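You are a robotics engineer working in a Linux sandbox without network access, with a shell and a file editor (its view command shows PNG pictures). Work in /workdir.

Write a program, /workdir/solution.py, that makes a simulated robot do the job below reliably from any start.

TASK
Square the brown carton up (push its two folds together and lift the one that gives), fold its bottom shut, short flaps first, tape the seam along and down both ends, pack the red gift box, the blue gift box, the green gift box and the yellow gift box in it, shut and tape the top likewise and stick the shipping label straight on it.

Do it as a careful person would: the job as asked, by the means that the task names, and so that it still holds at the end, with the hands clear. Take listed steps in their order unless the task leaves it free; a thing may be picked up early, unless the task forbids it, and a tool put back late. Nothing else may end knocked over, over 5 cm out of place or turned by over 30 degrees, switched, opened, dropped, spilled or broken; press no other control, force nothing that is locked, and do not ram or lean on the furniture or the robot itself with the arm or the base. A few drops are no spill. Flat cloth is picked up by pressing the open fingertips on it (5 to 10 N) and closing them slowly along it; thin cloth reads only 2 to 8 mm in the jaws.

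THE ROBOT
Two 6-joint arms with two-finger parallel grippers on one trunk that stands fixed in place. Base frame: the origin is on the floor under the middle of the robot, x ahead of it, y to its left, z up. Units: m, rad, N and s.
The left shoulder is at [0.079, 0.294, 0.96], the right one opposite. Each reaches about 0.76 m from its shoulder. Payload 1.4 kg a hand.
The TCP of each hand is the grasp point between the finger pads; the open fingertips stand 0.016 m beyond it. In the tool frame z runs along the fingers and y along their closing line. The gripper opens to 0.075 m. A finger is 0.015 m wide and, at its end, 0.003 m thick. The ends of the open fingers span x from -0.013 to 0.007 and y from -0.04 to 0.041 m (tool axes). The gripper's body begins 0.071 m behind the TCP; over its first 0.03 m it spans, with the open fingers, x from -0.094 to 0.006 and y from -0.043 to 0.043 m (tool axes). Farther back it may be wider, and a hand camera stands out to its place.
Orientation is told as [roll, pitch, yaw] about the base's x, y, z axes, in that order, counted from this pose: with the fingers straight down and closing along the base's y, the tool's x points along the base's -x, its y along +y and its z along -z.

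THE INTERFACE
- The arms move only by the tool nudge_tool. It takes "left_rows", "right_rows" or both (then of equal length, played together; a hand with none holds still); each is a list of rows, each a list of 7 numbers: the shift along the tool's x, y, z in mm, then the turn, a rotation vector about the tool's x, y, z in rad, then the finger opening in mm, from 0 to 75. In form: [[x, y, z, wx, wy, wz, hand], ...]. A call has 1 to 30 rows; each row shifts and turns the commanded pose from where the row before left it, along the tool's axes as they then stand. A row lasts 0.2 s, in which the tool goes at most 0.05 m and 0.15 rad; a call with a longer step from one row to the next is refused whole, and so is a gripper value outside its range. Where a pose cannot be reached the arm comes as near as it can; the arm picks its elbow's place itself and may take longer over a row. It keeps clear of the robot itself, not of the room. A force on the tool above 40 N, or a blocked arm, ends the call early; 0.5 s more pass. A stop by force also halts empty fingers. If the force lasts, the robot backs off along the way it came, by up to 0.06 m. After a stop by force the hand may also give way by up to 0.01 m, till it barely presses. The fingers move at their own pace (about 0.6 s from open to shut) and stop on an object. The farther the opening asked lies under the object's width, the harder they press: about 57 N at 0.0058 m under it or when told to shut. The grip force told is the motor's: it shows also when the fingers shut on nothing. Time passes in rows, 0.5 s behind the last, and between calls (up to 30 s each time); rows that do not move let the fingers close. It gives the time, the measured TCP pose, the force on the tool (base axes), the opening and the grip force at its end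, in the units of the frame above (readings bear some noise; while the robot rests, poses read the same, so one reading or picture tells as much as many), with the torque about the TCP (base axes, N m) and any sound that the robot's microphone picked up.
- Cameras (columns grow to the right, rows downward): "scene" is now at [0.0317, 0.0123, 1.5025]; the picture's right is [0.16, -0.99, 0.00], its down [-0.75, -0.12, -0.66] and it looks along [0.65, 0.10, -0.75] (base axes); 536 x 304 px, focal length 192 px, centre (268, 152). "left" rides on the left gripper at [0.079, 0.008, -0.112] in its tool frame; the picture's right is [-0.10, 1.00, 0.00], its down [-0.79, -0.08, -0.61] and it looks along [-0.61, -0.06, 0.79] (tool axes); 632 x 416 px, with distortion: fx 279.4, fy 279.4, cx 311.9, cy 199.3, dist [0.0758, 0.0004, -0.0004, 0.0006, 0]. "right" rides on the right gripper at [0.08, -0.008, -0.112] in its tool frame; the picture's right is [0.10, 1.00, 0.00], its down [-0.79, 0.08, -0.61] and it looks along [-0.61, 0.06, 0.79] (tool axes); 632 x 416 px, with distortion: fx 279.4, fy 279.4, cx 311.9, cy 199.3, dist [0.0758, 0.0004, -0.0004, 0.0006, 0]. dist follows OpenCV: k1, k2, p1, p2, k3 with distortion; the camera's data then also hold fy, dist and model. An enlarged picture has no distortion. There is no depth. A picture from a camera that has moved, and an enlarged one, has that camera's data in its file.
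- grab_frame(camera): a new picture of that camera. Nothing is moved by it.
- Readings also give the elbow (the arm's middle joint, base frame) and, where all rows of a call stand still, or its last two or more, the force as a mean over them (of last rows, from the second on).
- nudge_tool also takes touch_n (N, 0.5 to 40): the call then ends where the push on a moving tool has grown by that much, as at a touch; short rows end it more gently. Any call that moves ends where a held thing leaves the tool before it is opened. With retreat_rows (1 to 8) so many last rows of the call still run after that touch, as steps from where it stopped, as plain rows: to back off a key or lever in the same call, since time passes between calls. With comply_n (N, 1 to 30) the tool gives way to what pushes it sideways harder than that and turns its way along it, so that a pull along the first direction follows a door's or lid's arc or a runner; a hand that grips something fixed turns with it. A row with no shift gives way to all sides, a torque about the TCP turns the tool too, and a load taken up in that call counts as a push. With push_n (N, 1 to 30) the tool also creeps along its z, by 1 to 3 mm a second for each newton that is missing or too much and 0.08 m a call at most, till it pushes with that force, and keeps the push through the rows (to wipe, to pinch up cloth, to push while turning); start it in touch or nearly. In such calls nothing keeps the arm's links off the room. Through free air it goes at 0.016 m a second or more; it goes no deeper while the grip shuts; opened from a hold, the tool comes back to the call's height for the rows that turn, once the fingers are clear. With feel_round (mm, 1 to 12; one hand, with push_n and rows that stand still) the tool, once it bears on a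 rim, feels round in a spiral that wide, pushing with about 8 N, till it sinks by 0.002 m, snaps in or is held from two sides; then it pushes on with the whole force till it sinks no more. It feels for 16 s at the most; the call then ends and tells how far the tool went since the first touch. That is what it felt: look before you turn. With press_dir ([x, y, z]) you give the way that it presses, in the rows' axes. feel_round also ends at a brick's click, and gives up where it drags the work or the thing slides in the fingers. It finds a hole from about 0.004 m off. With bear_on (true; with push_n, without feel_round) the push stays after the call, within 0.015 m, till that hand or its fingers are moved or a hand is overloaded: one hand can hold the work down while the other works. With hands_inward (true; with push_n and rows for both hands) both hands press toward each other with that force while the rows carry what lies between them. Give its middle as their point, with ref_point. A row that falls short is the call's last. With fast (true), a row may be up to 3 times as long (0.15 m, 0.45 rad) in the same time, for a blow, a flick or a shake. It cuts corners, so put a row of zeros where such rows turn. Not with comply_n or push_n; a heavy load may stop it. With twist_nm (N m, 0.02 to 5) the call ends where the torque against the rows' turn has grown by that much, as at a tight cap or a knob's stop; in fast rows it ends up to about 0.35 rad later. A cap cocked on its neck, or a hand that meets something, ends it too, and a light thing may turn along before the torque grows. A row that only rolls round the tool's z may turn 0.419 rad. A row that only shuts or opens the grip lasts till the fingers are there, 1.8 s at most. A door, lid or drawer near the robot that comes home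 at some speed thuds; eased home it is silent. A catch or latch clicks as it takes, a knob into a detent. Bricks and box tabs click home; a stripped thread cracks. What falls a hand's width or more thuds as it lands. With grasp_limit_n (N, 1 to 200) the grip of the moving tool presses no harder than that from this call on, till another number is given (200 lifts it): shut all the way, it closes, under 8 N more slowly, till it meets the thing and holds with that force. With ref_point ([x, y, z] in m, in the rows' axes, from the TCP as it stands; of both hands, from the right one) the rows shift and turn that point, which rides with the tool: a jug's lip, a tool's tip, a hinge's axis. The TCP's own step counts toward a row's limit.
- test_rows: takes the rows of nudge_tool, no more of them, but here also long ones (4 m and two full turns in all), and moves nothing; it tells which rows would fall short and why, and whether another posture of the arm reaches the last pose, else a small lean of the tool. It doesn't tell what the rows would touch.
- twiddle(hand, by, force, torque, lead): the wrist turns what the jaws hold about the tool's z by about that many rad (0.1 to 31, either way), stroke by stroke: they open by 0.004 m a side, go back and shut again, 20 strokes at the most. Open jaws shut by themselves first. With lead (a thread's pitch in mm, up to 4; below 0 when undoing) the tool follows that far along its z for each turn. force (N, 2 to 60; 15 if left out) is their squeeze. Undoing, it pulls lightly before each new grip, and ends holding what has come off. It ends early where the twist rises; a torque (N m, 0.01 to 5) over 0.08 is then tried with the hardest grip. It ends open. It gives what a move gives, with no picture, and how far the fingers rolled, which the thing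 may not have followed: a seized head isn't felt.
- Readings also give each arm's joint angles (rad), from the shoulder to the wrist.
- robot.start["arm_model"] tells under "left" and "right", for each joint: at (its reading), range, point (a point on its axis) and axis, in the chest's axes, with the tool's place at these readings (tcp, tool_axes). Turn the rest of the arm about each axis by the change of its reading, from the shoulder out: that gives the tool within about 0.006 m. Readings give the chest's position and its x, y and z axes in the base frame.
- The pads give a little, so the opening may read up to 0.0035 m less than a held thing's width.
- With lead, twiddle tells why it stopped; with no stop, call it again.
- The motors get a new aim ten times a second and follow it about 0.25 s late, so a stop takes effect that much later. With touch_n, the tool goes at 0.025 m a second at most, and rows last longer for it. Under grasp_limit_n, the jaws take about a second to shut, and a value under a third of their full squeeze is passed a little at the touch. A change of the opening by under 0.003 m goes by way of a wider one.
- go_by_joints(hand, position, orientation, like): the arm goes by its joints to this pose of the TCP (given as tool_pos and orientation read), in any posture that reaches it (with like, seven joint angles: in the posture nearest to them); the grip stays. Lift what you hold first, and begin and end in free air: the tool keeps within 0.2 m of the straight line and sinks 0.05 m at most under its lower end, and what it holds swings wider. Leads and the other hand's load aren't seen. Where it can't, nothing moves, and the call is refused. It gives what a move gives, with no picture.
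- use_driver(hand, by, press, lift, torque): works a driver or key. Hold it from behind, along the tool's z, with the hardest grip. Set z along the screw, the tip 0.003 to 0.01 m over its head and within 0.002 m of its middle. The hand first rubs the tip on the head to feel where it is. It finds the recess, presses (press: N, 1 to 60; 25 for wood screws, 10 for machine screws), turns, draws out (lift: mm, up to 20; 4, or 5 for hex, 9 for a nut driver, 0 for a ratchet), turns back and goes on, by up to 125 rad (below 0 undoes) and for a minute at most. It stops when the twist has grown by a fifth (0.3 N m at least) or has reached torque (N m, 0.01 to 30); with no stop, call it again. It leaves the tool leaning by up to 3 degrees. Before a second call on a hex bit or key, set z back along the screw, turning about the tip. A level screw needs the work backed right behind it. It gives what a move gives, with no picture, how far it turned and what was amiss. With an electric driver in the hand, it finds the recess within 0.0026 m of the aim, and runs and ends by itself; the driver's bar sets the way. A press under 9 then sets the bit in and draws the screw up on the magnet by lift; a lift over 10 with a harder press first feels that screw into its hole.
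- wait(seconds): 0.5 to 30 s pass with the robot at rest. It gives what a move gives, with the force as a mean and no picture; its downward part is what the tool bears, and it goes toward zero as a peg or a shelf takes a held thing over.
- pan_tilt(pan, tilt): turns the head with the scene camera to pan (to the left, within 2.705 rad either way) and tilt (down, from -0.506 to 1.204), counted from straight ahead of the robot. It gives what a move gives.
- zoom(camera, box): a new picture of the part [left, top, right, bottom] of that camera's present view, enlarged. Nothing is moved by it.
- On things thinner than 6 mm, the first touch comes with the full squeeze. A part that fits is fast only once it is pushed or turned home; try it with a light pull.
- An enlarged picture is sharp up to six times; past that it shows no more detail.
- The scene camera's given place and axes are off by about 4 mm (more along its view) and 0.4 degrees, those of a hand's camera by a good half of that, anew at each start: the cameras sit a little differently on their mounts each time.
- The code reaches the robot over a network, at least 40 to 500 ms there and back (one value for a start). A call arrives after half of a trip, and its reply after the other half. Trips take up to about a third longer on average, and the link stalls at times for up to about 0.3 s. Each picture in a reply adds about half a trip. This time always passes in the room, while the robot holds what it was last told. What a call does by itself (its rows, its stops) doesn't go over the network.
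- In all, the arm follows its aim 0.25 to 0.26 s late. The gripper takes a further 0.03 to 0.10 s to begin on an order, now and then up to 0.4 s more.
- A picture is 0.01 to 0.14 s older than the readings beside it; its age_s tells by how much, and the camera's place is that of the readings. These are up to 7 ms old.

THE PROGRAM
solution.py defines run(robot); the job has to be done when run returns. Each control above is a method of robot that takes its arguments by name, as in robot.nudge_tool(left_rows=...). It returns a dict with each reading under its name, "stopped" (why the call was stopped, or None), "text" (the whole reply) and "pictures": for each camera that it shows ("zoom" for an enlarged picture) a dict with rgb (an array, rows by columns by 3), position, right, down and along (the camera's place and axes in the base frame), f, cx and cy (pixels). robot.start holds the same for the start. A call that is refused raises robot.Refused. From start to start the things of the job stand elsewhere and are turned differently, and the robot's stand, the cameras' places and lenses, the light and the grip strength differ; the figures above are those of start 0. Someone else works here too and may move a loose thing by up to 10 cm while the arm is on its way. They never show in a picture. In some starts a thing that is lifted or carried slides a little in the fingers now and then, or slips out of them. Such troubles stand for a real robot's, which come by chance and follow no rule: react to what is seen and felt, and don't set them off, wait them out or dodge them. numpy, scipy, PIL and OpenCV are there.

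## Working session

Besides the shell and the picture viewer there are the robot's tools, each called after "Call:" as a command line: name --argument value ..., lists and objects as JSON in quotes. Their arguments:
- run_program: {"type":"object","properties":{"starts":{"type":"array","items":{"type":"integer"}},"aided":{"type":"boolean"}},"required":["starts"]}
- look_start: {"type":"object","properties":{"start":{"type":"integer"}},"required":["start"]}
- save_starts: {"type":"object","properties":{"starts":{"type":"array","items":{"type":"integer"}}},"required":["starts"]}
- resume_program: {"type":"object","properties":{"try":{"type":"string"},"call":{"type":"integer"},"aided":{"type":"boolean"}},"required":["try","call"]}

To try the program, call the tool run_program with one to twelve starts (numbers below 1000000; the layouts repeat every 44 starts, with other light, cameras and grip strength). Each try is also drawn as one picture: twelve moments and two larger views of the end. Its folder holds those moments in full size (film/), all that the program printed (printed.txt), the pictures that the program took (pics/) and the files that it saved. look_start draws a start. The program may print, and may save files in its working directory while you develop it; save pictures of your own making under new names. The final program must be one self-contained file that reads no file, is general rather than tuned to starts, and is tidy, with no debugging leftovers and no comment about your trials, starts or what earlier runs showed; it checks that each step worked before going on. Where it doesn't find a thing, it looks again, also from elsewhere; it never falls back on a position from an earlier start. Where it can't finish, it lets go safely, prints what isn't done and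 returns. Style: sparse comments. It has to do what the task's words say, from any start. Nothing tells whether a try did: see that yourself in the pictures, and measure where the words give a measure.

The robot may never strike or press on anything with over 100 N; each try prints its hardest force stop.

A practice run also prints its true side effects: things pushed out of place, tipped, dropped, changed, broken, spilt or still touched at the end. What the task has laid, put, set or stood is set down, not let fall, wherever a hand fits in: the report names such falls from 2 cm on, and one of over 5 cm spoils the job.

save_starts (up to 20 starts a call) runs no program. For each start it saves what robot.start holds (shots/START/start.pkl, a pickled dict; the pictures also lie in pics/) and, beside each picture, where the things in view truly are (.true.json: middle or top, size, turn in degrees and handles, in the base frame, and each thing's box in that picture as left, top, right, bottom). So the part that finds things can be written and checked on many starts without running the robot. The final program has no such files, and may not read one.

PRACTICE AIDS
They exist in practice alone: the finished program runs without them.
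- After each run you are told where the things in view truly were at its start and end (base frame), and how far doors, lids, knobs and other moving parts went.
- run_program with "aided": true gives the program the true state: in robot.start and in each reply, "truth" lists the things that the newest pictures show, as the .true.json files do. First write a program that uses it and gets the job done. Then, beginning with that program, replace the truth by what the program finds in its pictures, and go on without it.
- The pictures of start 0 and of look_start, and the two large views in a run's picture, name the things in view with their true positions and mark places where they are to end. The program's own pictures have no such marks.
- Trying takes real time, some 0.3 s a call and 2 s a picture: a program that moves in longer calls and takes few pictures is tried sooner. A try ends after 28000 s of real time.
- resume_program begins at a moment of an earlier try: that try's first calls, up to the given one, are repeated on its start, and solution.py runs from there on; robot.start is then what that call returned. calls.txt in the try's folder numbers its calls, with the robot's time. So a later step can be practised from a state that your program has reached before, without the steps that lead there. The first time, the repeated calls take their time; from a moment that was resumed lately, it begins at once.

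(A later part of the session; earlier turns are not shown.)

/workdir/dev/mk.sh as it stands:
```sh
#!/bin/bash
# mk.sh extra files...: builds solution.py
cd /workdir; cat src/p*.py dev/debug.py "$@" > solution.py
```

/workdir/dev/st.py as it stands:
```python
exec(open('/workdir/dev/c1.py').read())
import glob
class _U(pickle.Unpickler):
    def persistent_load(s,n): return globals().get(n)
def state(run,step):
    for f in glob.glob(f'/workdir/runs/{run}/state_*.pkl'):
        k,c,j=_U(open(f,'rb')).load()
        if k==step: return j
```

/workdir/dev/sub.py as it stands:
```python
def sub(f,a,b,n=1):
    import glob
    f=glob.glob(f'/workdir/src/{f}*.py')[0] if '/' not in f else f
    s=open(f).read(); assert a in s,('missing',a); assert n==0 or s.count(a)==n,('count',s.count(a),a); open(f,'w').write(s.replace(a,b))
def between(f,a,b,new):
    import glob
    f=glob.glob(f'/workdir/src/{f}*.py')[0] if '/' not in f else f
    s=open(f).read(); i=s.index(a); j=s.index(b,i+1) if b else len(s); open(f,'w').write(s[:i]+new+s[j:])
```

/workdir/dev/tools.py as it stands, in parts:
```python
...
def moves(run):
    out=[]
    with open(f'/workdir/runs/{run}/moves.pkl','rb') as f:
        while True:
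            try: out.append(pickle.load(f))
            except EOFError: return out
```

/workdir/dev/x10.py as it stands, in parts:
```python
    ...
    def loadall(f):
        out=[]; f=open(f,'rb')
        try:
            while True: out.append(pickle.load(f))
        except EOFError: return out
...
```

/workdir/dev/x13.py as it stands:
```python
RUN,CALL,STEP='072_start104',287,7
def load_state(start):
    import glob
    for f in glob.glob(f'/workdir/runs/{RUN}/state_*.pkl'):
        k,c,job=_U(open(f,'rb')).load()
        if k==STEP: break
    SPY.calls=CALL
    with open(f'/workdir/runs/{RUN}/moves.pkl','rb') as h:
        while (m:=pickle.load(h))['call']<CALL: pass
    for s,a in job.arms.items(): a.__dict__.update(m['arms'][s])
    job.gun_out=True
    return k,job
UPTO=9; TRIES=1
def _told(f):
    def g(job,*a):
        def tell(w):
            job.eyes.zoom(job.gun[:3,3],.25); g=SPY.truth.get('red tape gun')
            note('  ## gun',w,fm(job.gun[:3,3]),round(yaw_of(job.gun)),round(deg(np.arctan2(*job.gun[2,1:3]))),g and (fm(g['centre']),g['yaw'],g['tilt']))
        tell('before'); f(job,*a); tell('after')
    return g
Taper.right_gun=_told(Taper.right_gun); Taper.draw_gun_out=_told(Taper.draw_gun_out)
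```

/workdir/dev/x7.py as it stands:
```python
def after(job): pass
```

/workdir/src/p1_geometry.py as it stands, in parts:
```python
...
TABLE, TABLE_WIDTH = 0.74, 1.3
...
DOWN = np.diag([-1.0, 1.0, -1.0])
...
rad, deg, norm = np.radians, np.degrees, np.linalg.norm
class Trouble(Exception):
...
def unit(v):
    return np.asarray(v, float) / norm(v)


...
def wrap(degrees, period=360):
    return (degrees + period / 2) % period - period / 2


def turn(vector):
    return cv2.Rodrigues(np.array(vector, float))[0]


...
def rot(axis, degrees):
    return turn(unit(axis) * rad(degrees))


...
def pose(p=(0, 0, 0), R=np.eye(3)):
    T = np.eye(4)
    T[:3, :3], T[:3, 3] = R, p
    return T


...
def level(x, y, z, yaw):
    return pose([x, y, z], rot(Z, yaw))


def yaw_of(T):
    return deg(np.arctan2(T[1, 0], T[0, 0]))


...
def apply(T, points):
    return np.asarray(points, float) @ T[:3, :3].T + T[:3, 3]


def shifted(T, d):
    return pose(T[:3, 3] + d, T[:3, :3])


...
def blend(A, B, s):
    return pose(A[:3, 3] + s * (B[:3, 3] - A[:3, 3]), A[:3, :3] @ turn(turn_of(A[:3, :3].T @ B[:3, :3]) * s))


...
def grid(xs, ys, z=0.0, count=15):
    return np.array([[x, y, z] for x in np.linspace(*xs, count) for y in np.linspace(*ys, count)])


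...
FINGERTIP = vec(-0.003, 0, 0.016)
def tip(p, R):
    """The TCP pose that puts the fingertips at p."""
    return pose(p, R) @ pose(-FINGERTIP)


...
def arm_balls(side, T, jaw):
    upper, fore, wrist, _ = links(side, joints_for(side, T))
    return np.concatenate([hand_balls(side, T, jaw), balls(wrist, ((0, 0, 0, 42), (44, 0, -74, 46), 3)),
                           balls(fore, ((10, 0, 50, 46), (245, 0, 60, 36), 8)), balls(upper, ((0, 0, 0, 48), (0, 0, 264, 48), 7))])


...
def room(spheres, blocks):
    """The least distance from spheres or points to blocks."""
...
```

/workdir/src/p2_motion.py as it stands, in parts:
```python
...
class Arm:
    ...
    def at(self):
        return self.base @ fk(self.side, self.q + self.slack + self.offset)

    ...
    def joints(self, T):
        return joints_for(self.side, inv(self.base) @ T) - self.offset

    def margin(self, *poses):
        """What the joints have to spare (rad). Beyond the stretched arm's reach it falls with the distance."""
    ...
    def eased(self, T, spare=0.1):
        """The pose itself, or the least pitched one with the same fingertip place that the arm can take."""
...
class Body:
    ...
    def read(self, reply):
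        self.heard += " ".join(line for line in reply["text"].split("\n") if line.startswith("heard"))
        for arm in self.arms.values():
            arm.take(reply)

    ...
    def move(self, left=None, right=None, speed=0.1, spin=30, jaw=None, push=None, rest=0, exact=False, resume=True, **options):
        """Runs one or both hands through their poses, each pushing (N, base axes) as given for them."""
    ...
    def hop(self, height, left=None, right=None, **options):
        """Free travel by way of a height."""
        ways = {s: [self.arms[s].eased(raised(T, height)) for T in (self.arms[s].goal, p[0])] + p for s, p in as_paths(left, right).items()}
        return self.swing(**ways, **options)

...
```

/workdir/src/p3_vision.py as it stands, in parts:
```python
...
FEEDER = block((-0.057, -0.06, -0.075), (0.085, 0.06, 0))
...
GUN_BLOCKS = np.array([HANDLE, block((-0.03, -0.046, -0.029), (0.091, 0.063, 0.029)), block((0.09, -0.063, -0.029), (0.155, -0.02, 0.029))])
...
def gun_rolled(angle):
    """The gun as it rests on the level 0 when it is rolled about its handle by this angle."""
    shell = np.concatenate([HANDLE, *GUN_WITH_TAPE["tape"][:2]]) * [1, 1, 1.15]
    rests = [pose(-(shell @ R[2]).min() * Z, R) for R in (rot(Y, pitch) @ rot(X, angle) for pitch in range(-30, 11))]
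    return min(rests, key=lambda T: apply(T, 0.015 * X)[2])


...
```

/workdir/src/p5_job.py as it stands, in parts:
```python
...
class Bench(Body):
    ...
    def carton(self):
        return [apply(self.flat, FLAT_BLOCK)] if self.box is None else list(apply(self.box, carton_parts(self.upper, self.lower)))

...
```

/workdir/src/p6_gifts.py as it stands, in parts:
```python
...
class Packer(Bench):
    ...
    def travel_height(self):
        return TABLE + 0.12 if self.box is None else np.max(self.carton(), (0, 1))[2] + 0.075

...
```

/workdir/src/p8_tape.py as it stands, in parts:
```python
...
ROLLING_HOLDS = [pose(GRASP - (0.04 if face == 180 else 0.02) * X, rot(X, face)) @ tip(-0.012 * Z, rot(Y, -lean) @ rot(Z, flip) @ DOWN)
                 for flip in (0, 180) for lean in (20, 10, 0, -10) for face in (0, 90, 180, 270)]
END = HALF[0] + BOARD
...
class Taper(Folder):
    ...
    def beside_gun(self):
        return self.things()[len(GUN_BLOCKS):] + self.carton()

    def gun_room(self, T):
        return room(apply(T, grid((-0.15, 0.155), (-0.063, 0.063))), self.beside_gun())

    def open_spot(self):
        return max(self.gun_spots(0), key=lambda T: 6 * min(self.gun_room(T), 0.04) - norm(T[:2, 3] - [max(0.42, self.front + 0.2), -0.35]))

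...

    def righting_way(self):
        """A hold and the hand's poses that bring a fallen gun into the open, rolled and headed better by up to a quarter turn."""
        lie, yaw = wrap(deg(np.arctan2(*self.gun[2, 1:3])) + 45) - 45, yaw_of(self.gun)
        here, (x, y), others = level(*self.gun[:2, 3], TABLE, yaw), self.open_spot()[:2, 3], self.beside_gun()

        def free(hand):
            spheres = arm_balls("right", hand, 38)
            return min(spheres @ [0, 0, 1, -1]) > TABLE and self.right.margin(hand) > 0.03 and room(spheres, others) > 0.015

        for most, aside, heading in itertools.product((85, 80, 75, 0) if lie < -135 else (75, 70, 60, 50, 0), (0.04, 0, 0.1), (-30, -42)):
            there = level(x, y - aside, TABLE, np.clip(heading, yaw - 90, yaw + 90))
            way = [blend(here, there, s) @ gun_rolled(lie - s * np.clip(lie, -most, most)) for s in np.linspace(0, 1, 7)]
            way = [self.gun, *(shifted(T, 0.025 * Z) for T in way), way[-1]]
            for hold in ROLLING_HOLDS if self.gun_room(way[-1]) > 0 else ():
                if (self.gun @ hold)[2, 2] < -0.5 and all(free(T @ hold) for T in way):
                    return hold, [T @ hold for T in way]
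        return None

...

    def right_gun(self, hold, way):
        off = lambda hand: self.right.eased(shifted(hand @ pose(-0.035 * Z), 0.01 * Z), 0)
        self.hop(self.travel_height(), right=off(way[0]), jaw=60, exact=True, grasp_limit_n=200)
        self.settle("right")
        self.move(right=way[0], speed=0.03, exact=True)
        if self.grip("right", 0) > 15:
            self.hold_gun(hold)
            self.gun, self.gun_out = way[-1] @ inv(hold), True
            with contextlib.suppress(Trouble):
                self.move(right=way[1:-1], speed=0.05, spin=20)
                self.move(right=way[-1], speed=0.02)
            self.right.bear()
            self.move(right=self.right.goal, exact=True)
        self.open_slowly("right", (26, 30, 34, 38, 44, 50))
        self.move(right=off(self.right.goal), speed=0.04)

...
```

```bash
cd /workdir && python3 - <<'E'
exec(open('dev/sub.py').read())
s=open('src/p8_tape.py').read()
a=s.index('    def righting_way(self):'); b=s.index('    def right_gun(self')
new='''    def right_is_free(self, hand, jaw, blocks):
        spheres = arm_balls("right", hand, jaw)
        return min(spheres @ [0, 0, 1, -1]) > TABLE and self.right.margin(hand) > 0.03 and room(spheres, blocks) > 0.015

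    def righting_way(self):
        """A hold and the hand's poses that bring a fallen gun into the open, rolled and headed better by up to a quarter turn."""
        lie, yaw = wrap(deg(np.arctan2(*self.gun[2, 1:3])) + 45) - 45, yaw_of(self.gun)
        here, (x, y), others = level(*self.gun[:2, 3], TABLE, yaw), self.open_spot()[:2, 3], self.beside_gun()
        for most, aside, heading in itertools.product((85, 80, 75, 0) if lie < -135 else (75, 70, 60, 50, 0), (0.04, 0, 0.1), (-30, -42)):
            there = level(x, y - aside, TABLE, np.clip(heading, yaw - 90, yaw + 90))
            way = [blend(here, there, s) @ gun_rolled(lie - s * np.clip(lie, -most, most)) for s in np.linspace(0, 1, 7)]
            way = [self.gun, *(shifted(T, 0.025 * Z) for T in way), way[-1]]
            for hold in ROLLING_HOLDS if self.gun_room(way[-1]) > 0 else ():
                if (self.gun @ hold)[2, 2] < -0.5 and all(self.right_is_free(T @ hold, 38, others) for T in way):
                    return hold, [T @ hold for T in way]
        return None

    def hook_way(self):
        """Where the shut fingers go down behind the gun, as near to its middle as there is room, and where they draw it."""
        gun, others = list(apply(self.gun, GUN_BLOCKS)), self.beside_gun()
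        way = 0.1 * unit((self.open_spot() - self.gun)[:3, 3] * [1, 1, 0] - 0.04 * Y)
        for p in apply(level(*self.gun[:2, 3], TABLE + 0.015, 0), np.array(sorted(grid((-0.13, 0.13), (-0.13, 0.13), count=27), key=norm))):
            for yaw, lean in itertools.product((0, 30, -30, 60, 90), (0, 20, 40)) if room(np.array([p + 0.45 * way]), gun) < 0.003 else ():
                hand = tip(p, rot(Z, yaw) @ rot(Y, -lean) @ DOWN)
                if self.right_is_free(hand, 0, others + gun) and all(self.right_is_free(shifted(hand, s * way), 0, others) for s in (0.5, 1)):
                    return hand, shifted(hand, way)
        raise Trouble("the tape gun lies where no finger gets at it")

    def draw_gun_out(self):
        behind, drawn = self.hook_way()
        self.hop(self.travel_height(), right=self.right.eased(shifted(behind, 0.06 * Z), 0), jaw=0, exact=True)
        self.gun_out = True
        self.move(right=[behind, drawn, shifted(blend(behind, drawn, 0.9), 0.02 * Z)], speed=0.03)

'''
open('src/p8_tape.py','w').write(s[:a]+new+s[b:])
E
cat dev/c28.py; cat > dev/c32.py <<'E'
exec(open('/workdir/dev/st.py').read())
import time
j=state('072_start104',7)
for x,y,yaw,lie in ((.597,-.193,-48,-180),(.585,-.2,-51,-180),(.57,-.21,-80,-180),(.45,-.2,10,-180),(.45,-.22,-20,-90),(.72,-.36,0,-180),(.7,-.4,150,-180),(.68,-.5,90,0),(.3,-.3,-60,-180),(.3,-.25,100,90),(.5,-.35,170,-180),(.5,-.35,120,90),(.62,-.15,-100,0)):
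    j.gun=level(x,y,TABLE,yaw)@gun_rolled(lie); t=time.time()
    r=j.righting_way() is not None
    try: h=j.hook_way()[0]; h=(np.round(apply(h,FINGERTIP)[:2],3),round(yaw_of(h@pose(R=DOWN))),round(deg(np.arccos(-h[2,2]))))
    except Trouble: h=None
    print(x,y,yaw,lie,r,h,round(time.time()-t,1))
E
python3 dev/c32.py
```

```text
exec(open('/workdir/dev/st.py').read())
import time
j=state('065_start35',7)
for lie in (-180,-90,90,0):
  for x,y,yaw in ((.426,-.339,-63),(.42,-.41,0),(.5,-.3,20),(.4,-.45,70),(.38,-.35,-120),(.4,-.4,170),(.55,-.45,-30),(.3,-.4,10)):
    j.gun=level(x,y,TABLE,yaw)@gun_rolled(lie); t=time.time()
    try:
        h,w=j.righting_way(); G=w[-1]@inv(h)
        print(lie,x,y,yaw,'->',round(deg(np.arctan2(*G[2,1:3]))),G[:2,3].round(2),'tilt',round(deg(np.arccos(-w[0][2,2]))),round(deg(np.arccos(-w[-1][2,2]))),f'{time.time()-t:.1f}s')
    except Trouble as e: print(lie,x,y,yaw,'none',f'{time.time()-t:.1f}s')
0.597 -0.193 -48 -180 False (array([ 0.637, -0.103]), 0, 40) 1.9
0.585 -0.2 -51 -180 False (array([ 0.595, -0.1  ]), 0, 20) 2.0
0.57 -0.21 -80 -180 False (array([ 0.54, -0.15]), 0, 40) 1.8
0.45 -0.2 10 -180 True None 2.9
0.45 -0.22 -20 -90 True (array([ 0.5 , -0.17]), 60, 0) 1.1
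0.72 -0.36 0 -180 False None 1.9
0.7 -0.4 150 -180 False None 2.2
0.68 -0.5 90 0 False None 2.1
0.3 -0.3 -60 -180 True (array([ 0.24, -0.26]), 90, 0) 1.5
0.3 -0.25 100 90 True (array([ 0.27, -0.32]), 60, 40) 1.3
0.5 -0.35 170 -180 True (array([ 0.57, -0.34]), 90, 0) 2.0
0.5 -0.35 120 90 True (array([ 0.55, -0.32]), 30, 0) 1.3
0.62 -0.15 -100 0 False None 2.4
```

```bash
cd /workdir && python3 - <<'E'
exec(open('dev/sub.py').read())
sub('p8_','for lean in (20, 10, 0, -10) for face','for lean in (20, 10, 0, -10, 35, 50) for face')
sub('p8_','(0, 30, -30, 60, 90), (0, 20, 40))','(0, 30, -30, 60, -60, 90), (0, 20, 35, 50))')
E
python3 dev/c32.py; bash dev/mk.sh dev/x7.py dev/x13.py && echo ok
```

```text
0.597 -0.193 -48 -180 False (array([ 0.637, -0.103]), 0, 35) 2.9
0.585 -0.2 -51 -180 False (array([ 0.595, -0.1  ]), 0, 20) 3.0
0.57 -0.21 -80 -180 False (array([ 0.54, -0.15]), 0, 35) 2.8
0.45 -0.2 10 -180 True None 4.5
0.45 -0.22 -20 -90 True (array([ 0.5 , -0.17]), 60, 0) 1.6
0.72 -0.36 0 -180 True None 3.0
0.7 -0.4 150 -180 False None 3.2
0.68 -0.5 90 0 False None 3.2
0.3 -0.3 -60 -180 True (array([ 0.24, -0.26]), 90, 0) 2.2
0.3 -0.25 100 90 True (array([ 0.27, -0.31]), 60, 50) 1.8
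0.5 -0.35 170 -180 True (array([ 0.57, -0.34]), 90, 0) 3.0
0.5 -0.35 120 90 True (array([ 0.55, -0.32]), 30, 0) 1.6
0.62 -0.15 -100 0 False None 3.6
ok
```

Call:
resume_program --try "072_start104" --call 287 --aided true

```text
start 104: the program ran to its end; ended at 676 s after 29 calls; force stops 1, the hardest at 40 N; side effects: none; picture: runs/077_start104/film.png
truly, at the start (base frame, m): brown carton middle [0.374, 0.057, 0.742], turned -14.0 degrees; red gift box middle [0.616, 0.304, 0.756], turned -86.0 degrees; brown carton inside top [0.364, 0.019, 0.818], turned -14.0 degrees; blue gift box middle [0.339, 0.305, 0.756], turned 81.0 degrees; green gift box middle [0.501, 0.222, 0.756], turned -14.0 degrees; yellow gift box middle [0.52, 0.392, 0.756], turned 78.0 degrees; shipping label middle [0.717, -0.185, 0.815], turned -100.0 degrees; brown carton left bottom flap middle [0.32, -0.011, 0.748], turned to 0.0 degrees (shut 90.0, open 0.0); brown carton front bottom flap middle [0.353, -0.024, 0.742], turned to 0.0 degrees (shut 90.0, open 0.0); brown carton left wall middle [0.34, 0.066, 0.748], turned to 2.0 degrees (shut 90.0, open 0.0); brown carton left top flap middle [0.36, 0.144, 0.748], turned to 0.0 degrees (shut 90.0, open 0.0); brown carton front top flap middle [0.395, 0.139, 0.742], turned to 0.0 degrees (shut 90.0, open 0.0); brown carton back bottom flap middle [0.499, -0.061, 0.751], turned to 0.0 degrees (shut 90.0, open 0.0); brown carton back wall middle [0.519, 0.02, 0.751], turned to 178.0 degrees (shut 90.0, open 0.0); brown carton back top flap middle [0.54, 0.101, 0.751], turned to 0.0 degrees (shut 90.0, open 0.0); red tape gun middle [0.493, -0.259, 0.769], turned 25.0 degrees
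truly, at the end (base frame, m): brown carton middle [0.367, 0.058, 0.861], turned -165.0 degrees; red gift box middle [0.616, 0.304, 0.756], turned -86.0 degrees; brown carton inside top [0.387, -0.016, 0.901], turned -165.0 degrees; blue gift box middle [0.304, 0.506, 0.756], turned 89.0 degrees; green gift box middle [0.306, 0.405, 0.756], turned -91.0 degrees; yellow gift box middle [0.484, 0.451, 0.756], turned 69.0 degrees; shipping label middle [0.717, -0.185, 0.815], turned -100.0 degrees; brown carton back bottom flap middle [0.393, -0.062, 0.93], turned to 53.2 degrees (shut 90.0, open 0.0); brown carton front bottom flap middle [0.375, 0.029, 0.93], turned to 52.7 degrees (shut 90.0, open 0.0); brown carton back wall middle [0.401, -0.092, 0.861], turned to 92.4 degrees (shut 90.0, open 0.0); brown carton right bottom flap middle [0.313, -0.037, 0.904], turned to 88.7 degrees (shut 90.0, open 0.0); brown carton right wall middle [0.276, -0.045, 0.861], turned to 87.6 degrees (shut 90.0, open 0.0)
truly, parts that move: brown carton left bottom flap turns from 90 (shut) to 0 (open) degrees: 0 at the start, 0 to 0 on the way, 0 at the end; brown carton front bottom flap turns from 90 (shut) to 0 (open) degrees: 0 at the start, 0 to 89.3 on the way, 52.7 at the end; brown carton left wall turns from 90 (shut) to 0 (open) degrees: 2 at the start, 2 to 2 on the way, 2 at the end; brown carton left top flap turns from 90 (shut) to 0 (open) degrees: 0 at the start, 0 to 0 on the way, 0 at the end; brown carton front top flap turns from 90 (shut) to 0 (open) degrees: 0 at the start, 0 to 1.6 on the way, 1.5 at the end; brown carton back bottom flap turns from 90 (shut) to 0 (open) degrees: 0 at the start, 0 to 90 on the way, 53.2 at the end; brown carton back wall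 turns from 90 (shut) to 0 (open) degrees: 178 at the start, 92.4 to 178 on the way, 92.4 at the end; brown carton back top flap turns from 90 (shut) to 0 (open) degrees: 0 at the start, 0 to 0 on the way, 0 at the end
Could not tape the bottom: a move was stopped (stopped in row 13 (right hand): the force on the tool passed its limit at 40 N (the readings are from after the stop); the commanded pose is now the measured one).
GAVE UP at 7
```

```bash
cd /workdir && cp solution_069.py solution.py && cat runs/077_start104/printed.txt | tail -20 | cut -c1-200; grep -n "## gun\|Trouble\|draw_gun\|>" runs/077_start104/notes.txt | cut -c1-110 | head -40
```

```text
Could not tape the bottom: a move was stopped (stopped in row 13 (right hand): the force on the tool passed its limit at 40 N (the readings are from after the stop); the commanded pose is now the meas
GAVE UP at 7
3:  ## gun before (599 -190 768) -50 -180 ('(598 -200 775)', -51.0, 165)
4: #308 draw_gun_out:1657 r(592 -70 819) e(3 0 4) F(-4 -1 1) w0 B(393 -21 861) y16 t180 w88 b[- 90 89 90]
5:   > stopped in row 13 (right hand): the force on the tool passed its limit at 40 N (the readings are from a
6:FAILED tape the bottom Trouble('a move was stopped (stopped in row 13 (right hand): the force on the tool pa
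```

```bash
cd /workdir && sed -n 183,207p src/p1_geometry.py; cat > /tmp/c.py <<'E'
exec(open('/workdir/dev/st.py').read())
j=state('072_start104',7)
M=loadall('runs/077_start104/moves.pkl')
for s,a in j.arms.items(): a.__dict__.update(M[0]['arms'][s])
print(j.right.goal.round(3),j.left.at.round(3))
j.gun=level(.599,-.19,TABLE,-50)@gun_rolled(-180)
h=j.hook_way()[0]; print(h.round(3))
for T in (shifted(j.right.goal,-.06*Z),):
    S=arm_balls('right',T,0); L=arm_balls('left',j.left.at,75)
    print('table',min(S@[0,0,1,-1])-TABLE,'carton',room(S,j.carton()),'gun',room(S,apply(j.gun,GUN_BLOCKS)),'feeder',room(S,[apply(j.label,FEEDER)]),'leaf',room(S,j.leaflet))
    print('left',(norm(S[:,None,:3]-L[None,:,:3],axis=-1)-S[:,None,3]-L[None,:,3]).min(), j.right.joints(T).round(2),j.right.margin(T))
print(np.round(j.leaflet,3))
E
python3 /tmp/c.py; sed -n 1,12p runs/077_start104/notes.txt | cut -c1-250; ls runs/077_start104/film
```

```text
    """Rows of (x, y, z, radius) along straight runs, each given by its two ends and a count."""
    rows = np.concatenate([np.linspace(a, b, n) for a, b, n in runs]) / 1000
    return np.column_stack([apply(T, rows[:, :3]), rows[:, 3]])


def hand_balls(side, T, jaw):
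    runs = [((-44, 0, -110, 34), (-44, 0, -200, 36), 4), ((-5, 0, -150, 9), (70, 8 * SIDE[side], -125, 9), 6),
            ((88, 8 * SIDE[side], -122, 16),) * 2 + (1,), ((-12, 0, -86, 20), (-76, 0, -86, 20), 3)]
    for s in (-1, 1):
        y = s * jaw / 2
        runs += [((2, y + 2 * s, 11, 5), (-6, y + 13 * s, -62, 14), 6), ((-9, y + 2 * s, 11, 5), (-62, y + 9 * s, -62, 12), 7),
                 ((-12, 27 * s, -86, 20), (-76, 27 * s, -86, 20), 3)]
    return balls(T, *runs)


def arm_balls(side, T, jaw):
    upper, fore, wrist, _ = links(side, joints_for(side, T))
    return np.concatenate([hand_balls(side, T, jaw), balls(wrist, ((0, 0, 0, 42), (44, 0, -74, 46), 3)),
                           balls(fore, ((10, 0, 50, 46), (245, 0, 60, 36), 8)), balls(upper, ((0, 0, 0, 48), (0, 0, 264, 48), 7))])


def gap(a, b):
    return np.min(norm(a[:, None, :3] - b[:, :3], axis=-1) - a[:, 3:] - b[:, 3])


[[-0.802 -0.5    0.326  0.581]
 [-0.465  0.866  0.184 -0.074]
 [-0.374 -0.004 -0.927  0.829]
 [ 0.     0.     0.     1.   ]] [[-0.553  0.453  0.699  0.371]
 [ 0.291  0.891 -0.348 -0.011]
 [-0.78   0.011 -0.625  0.922]
 [ 0.     0.     0.     1.   ]]
[[-0.814 -0.5    0.296  0.582]
 [-0.47   0.866  0.171 -0.074]
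 [-0.342  0.    -0.94   0.769]
 [ 0.     0.     0.     1.   ]]
table 0.012756243407621048 carton 0.01436133135688657 gun 0.0176042931351182 feeder 0.057101158907609806 leaf 0.08246430752310965
left 0.07705768977475373 [ 0.41  1.26  0.68  0.81  1.57 -0.13] 0.2330589210521769
[[[ 0.678 -0.073  0.74 ]
  [ 0.805 -0.073  1.012]
  [ 0.678  0.447  0.74 ]
  [ 0.805  0.447  1.012]
  [ 0.723 -0.073  0.719]
  [ 0.85  -0.073  0.991]
  [ 0.723  0.447  0.719]
  [ 0.85   0.447  0.991]]]
== 7 tape the bottom @287 631s
   found tape gun (599 -190 768) -50
  ## gun before (599 -190 768) -50 -180 ('(598 -200 775)', -51.0, 165)
 #308 draw_gun_out:1657 r(592 -70 819) e(3 0 4) F(-4 -1 1) w0 B(393 -21 861) y16 t180 w88 b[- 90 89 90]
   > stopped in row 13 (right hand): the force on the tool passed its limit at 40 N (the readings are from after the stop); the commanded pose is now the measured one
FAILED tape the bottom Trouble('a move was stopped (stopped in row 13 (right hand): the force on the tool passed its limit at 40 N (the readings are from after the stop); the commanded pose is now the measured one)') tape_seam:1913 take_gun:1687 g:22
 #313 withdraw:2049 l(394 -28 929) e(9 -9 12) F(0 -1 4) w75 B(393 -21 861) y16 t180 w88 b[- 89 81 71]
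 #314 withdraw:2049 r(595 -70 759) e(0 -0 -0) F(0 0 0) w15 B(393 -21 861) y16 t180 w88 b[- 89 81 71]
 #315 withdraw:2052 l(363 -6 961) e(-0 2 -4) F(1 1 -2) w75 r(578 -77 805) e(-7 -2 -12) F(1 1 -2) w15 B(384 -18 861) y14 t180 w88 b[- 89 53 53]
 #316 park:974 l(346 360 1164) e(1 -0 -1) F(-1 -0 -3) w75 r(346 -359 1159) e(0 1 -6) F(0 1 -2) w15 B(384 -18 861) y14 t180 w88 b[- 89 53 53]
00_626s.png
01_634s.png
02_634s.png
03_638s.png
04_638s.png
05_643s.png
06_643s.png
07_645s.png
08_645s.png
09_649s.png
10_649s.png
11_676s.png
```

```bash
cd /workdir && python3 - <<'E'
exec(open('dev/sub.py').read())
sub('p8_','TABLE + 0.015, 0), np.array(sorted','TABLE + 0.025, 0), np.array(sorted')
sub('p8_','''        self.gun_out = True
        self.move(right=[behind, drawn, shifted(blend(behind, drawn, 0.9), 0.02 * Z)], speed=0.03)''','''        self.gun_out = True
        self.move(right=behind, speed=0.03, exact=True)
        self.move(right=drawn, speed=0.03)
        self.move(right=shifted(blend(behind, drawn, 0.9), 0.02 * Z), speed=0.03)''')
E
bash dev/mk.sh dev/x7.py dev/x13.py && echo ok
```

```text
ok
```

Call:
resume_program --try "072_start104" --call 287 --aided true

```text
start 104: the program ran to its end; ended at 923 s after 138 calls; force stops 0; side effects: none; picture: runs/078_start104/film.png
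truly, at the start (base frame, m): brown carton middle [0.374, 0.057, 0.742], turned -14.0 degrees; red gift box middle [0.616, 0.304, 0.756], turned -86.0 degrees; brown carton inside top [0.364, 0.019, 0.818], turned -14.0 degrees; blue gift box middle [0.339, 0.305, 0.756], turned 81.0 degrees; green gift box middle [0.501, 0.222, 0.756], turned -14.0 degrees; yellow gift box middle [0.52, 0.392, 0.756], turned 78.0 degrees; shipping label middle [0.717, -0.185, 0.815], turned -100.0 degrees; brown carton left bottom flap middle [0.32, -0.011, 0.748], turned to 0.0 degrees (shut 90.0, open 0.0); brown carton front bottom flap middle [0.353, -0.024, 0.742], turned to 0.0 degrees (shut 90.0, open 0.0); brown carton left wall middle [0.34, 0.066, 0.748], turned to 2.0 degrees (shut 90.0, open 0.0); brown carton left top flap middle [0.36, 0.144, 0.748], turned to 0.0 degrees (shut 90.0, open 0.0); brown carton front top flap middle [0.395, 0.139, 0.742], turned to 0.0 degrees (shut 90.0, open 0.0); brown carton back bottom flap middle [0.499, -0.061, 0.751], turned to 0.0 degrees (shut 90.0, open 0.0); brown carton back wall middle [0.519, 0.02, 0.751], turned to 178.0 degrees (shut 90.0, open 0.0); brown carton back top flap middle [0.54, 0.101, 0.751], turned to 0.0 degrees (shut 90.0, open 0.0); red tape gun middle [0.493, -0.259, 0.769], turned 25.0 degrees
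truly, at the end (base frame, m): brown carton middle [0.363, 0.05, 0.861], turned -163.0 degrees; red gift box middle [0.616, 0.304, 0.756], turned -86.0 degrees; brown carton inside top [0.386, -0.023, 0.901], turned -163.0 degrees; blue gift box middle [0.304, 0.506, 0.756], turned 89.0 degrees; green gift box middle [0.306, 0.405, 0.756], turned -91.0 degrees; yellow gift box middle [0.484, 0.451, 0.756], turned 69.0 degrees; shipping label middle [0.717, -0.185, 0.815], turned -100.0 degrees; brown carton back bottom flap middle [0.394, -0.062, 0.907], turned to 90.1 degrees (shut 90.0, open 0.0); brown carton back wall middle [0.405, -0.098, 0.861], turned to 91.7 degrees (shut 90.0, open 0.0); brown carton right bottom flap middle [0.314, -0.047, 0.903], turned to 90.0 degrees (shut 90.0, open 0.0); brown carton front bottom flap middle [0.375, 0.014, 0.907], turned to 90.3 degrees (shut 90.0, open 0.0); brown carton right wall middle [0.277, -0.057, 0.861], turned to 88.3 degrees (shut 90.0, open 0.0)
truly, parts that move: brown carton left bottom flap turns from 90 (shut) to 0 (open) degrees: 0 at the start, 0 to 89.9 on the way, 89.9 at the end; brown carton front bottom flap turns from 90 (shut) to 0 (open) degrees: 0 at the start, 0 to 90.3 on the way, 90.3 at the end; brown carton left wall turns from 90 (shut) to 0 (open) degrees: 2 at the start, 2 to 2 on the way, 2 at the end; brown carton left top flap turns from 90 (shut) to 0 (open) degrees: 0 at the start, 0 to 0 on the way, 0 at the end; brown carton front top flap turns from 90 (shut) to 0 (open) degrees: 0 at the start, -3.2 to 1.6 on the way, 0.3 at the end; brown carton back bottom flap turns from 90 (shut) to 0 (open) degrees: 0 at the start, 0 to 90.3 on the way, 90.1 at the end; brown carton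 back wall turns from 90 (shut) to 0 (open) degrees: 178 at the start, 91.7 to 178 on the way, 91.7 at the end; brown carton back top flap turns from 90 (shut) to 0 (open) degrees: 0 at the start, 0 to 4.6 on the way, 1.1 at the end
```

```bash
cd /workdir && cp solution_069.py solution.py && grep -n "## gun\|Trouble\|draw_gun\|>" runs/078_start104/notes.txt | cut -c1-110 | head -40
```

```text
3:  ## gun before (598 -189 768) -50 -180 ('(598 -200 775)', -51.0, 165)
4: #308 draw_gun_out:1657 r(616 -104 819) e(-2 -4 -6) F(-3 -1 -0) w0 B(393 -21 861) y16 t180 w88 b[- 90 89 90]
5: #309 draw_gun_out:1659 r(617 -103 762) e(-1 -4 -3) F(-2 -2 -0) w0 B(393 -21 861) y16 t180 w88 b[- 90 89 90]
6: #310 draw_gun_out:1660 r(565 -166 773) e(9 11 8) F(4 2 1) w0 B(393 -21 861) y16 t180 w88 b[- 90 89 90]
7: #311 draw_gun_out:1661 r(563 -170 782) e(1 0 -3) F(-0 0 -1) w0 B(393 -21 861) y16 t180 w88 b[- 90 89 90]
8:  ## gun after (598 -189 768) -50 -180 ('(584 -234 772)', -30.0, 169)
11:  ## gun before (581 -227 768) -29 -180 ('(584 -234 772)', -30.0, 169)
22:  ## gun after (440 -390 792) -30 -100 ('(442 -398 789)', -40.0, 90)
25:  ## gun before (440 -390 788) -39 -90 ('(442 -398 789)', -40.0, 90)
36:  ## gun after (440 -390 779) -30 -15 ('(438 -407 774)', -22.0, 4)
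48:   > stopped in row 2 (left hand): the arm was blocked (hand on something outside); the commanded pose is n
```

```bash
cd /workdir && cat src/p*.py > solution.py && python3 -c "import solution" && cp solution.py solution_079.py && rm -rf src_bak_079 && cp -r src src_bak_079 && wc -l solution.py && df -h /workdir | tail -1
```

```text
2086 solution.py
/dev/vda        252G   21G   61G  25% /
```

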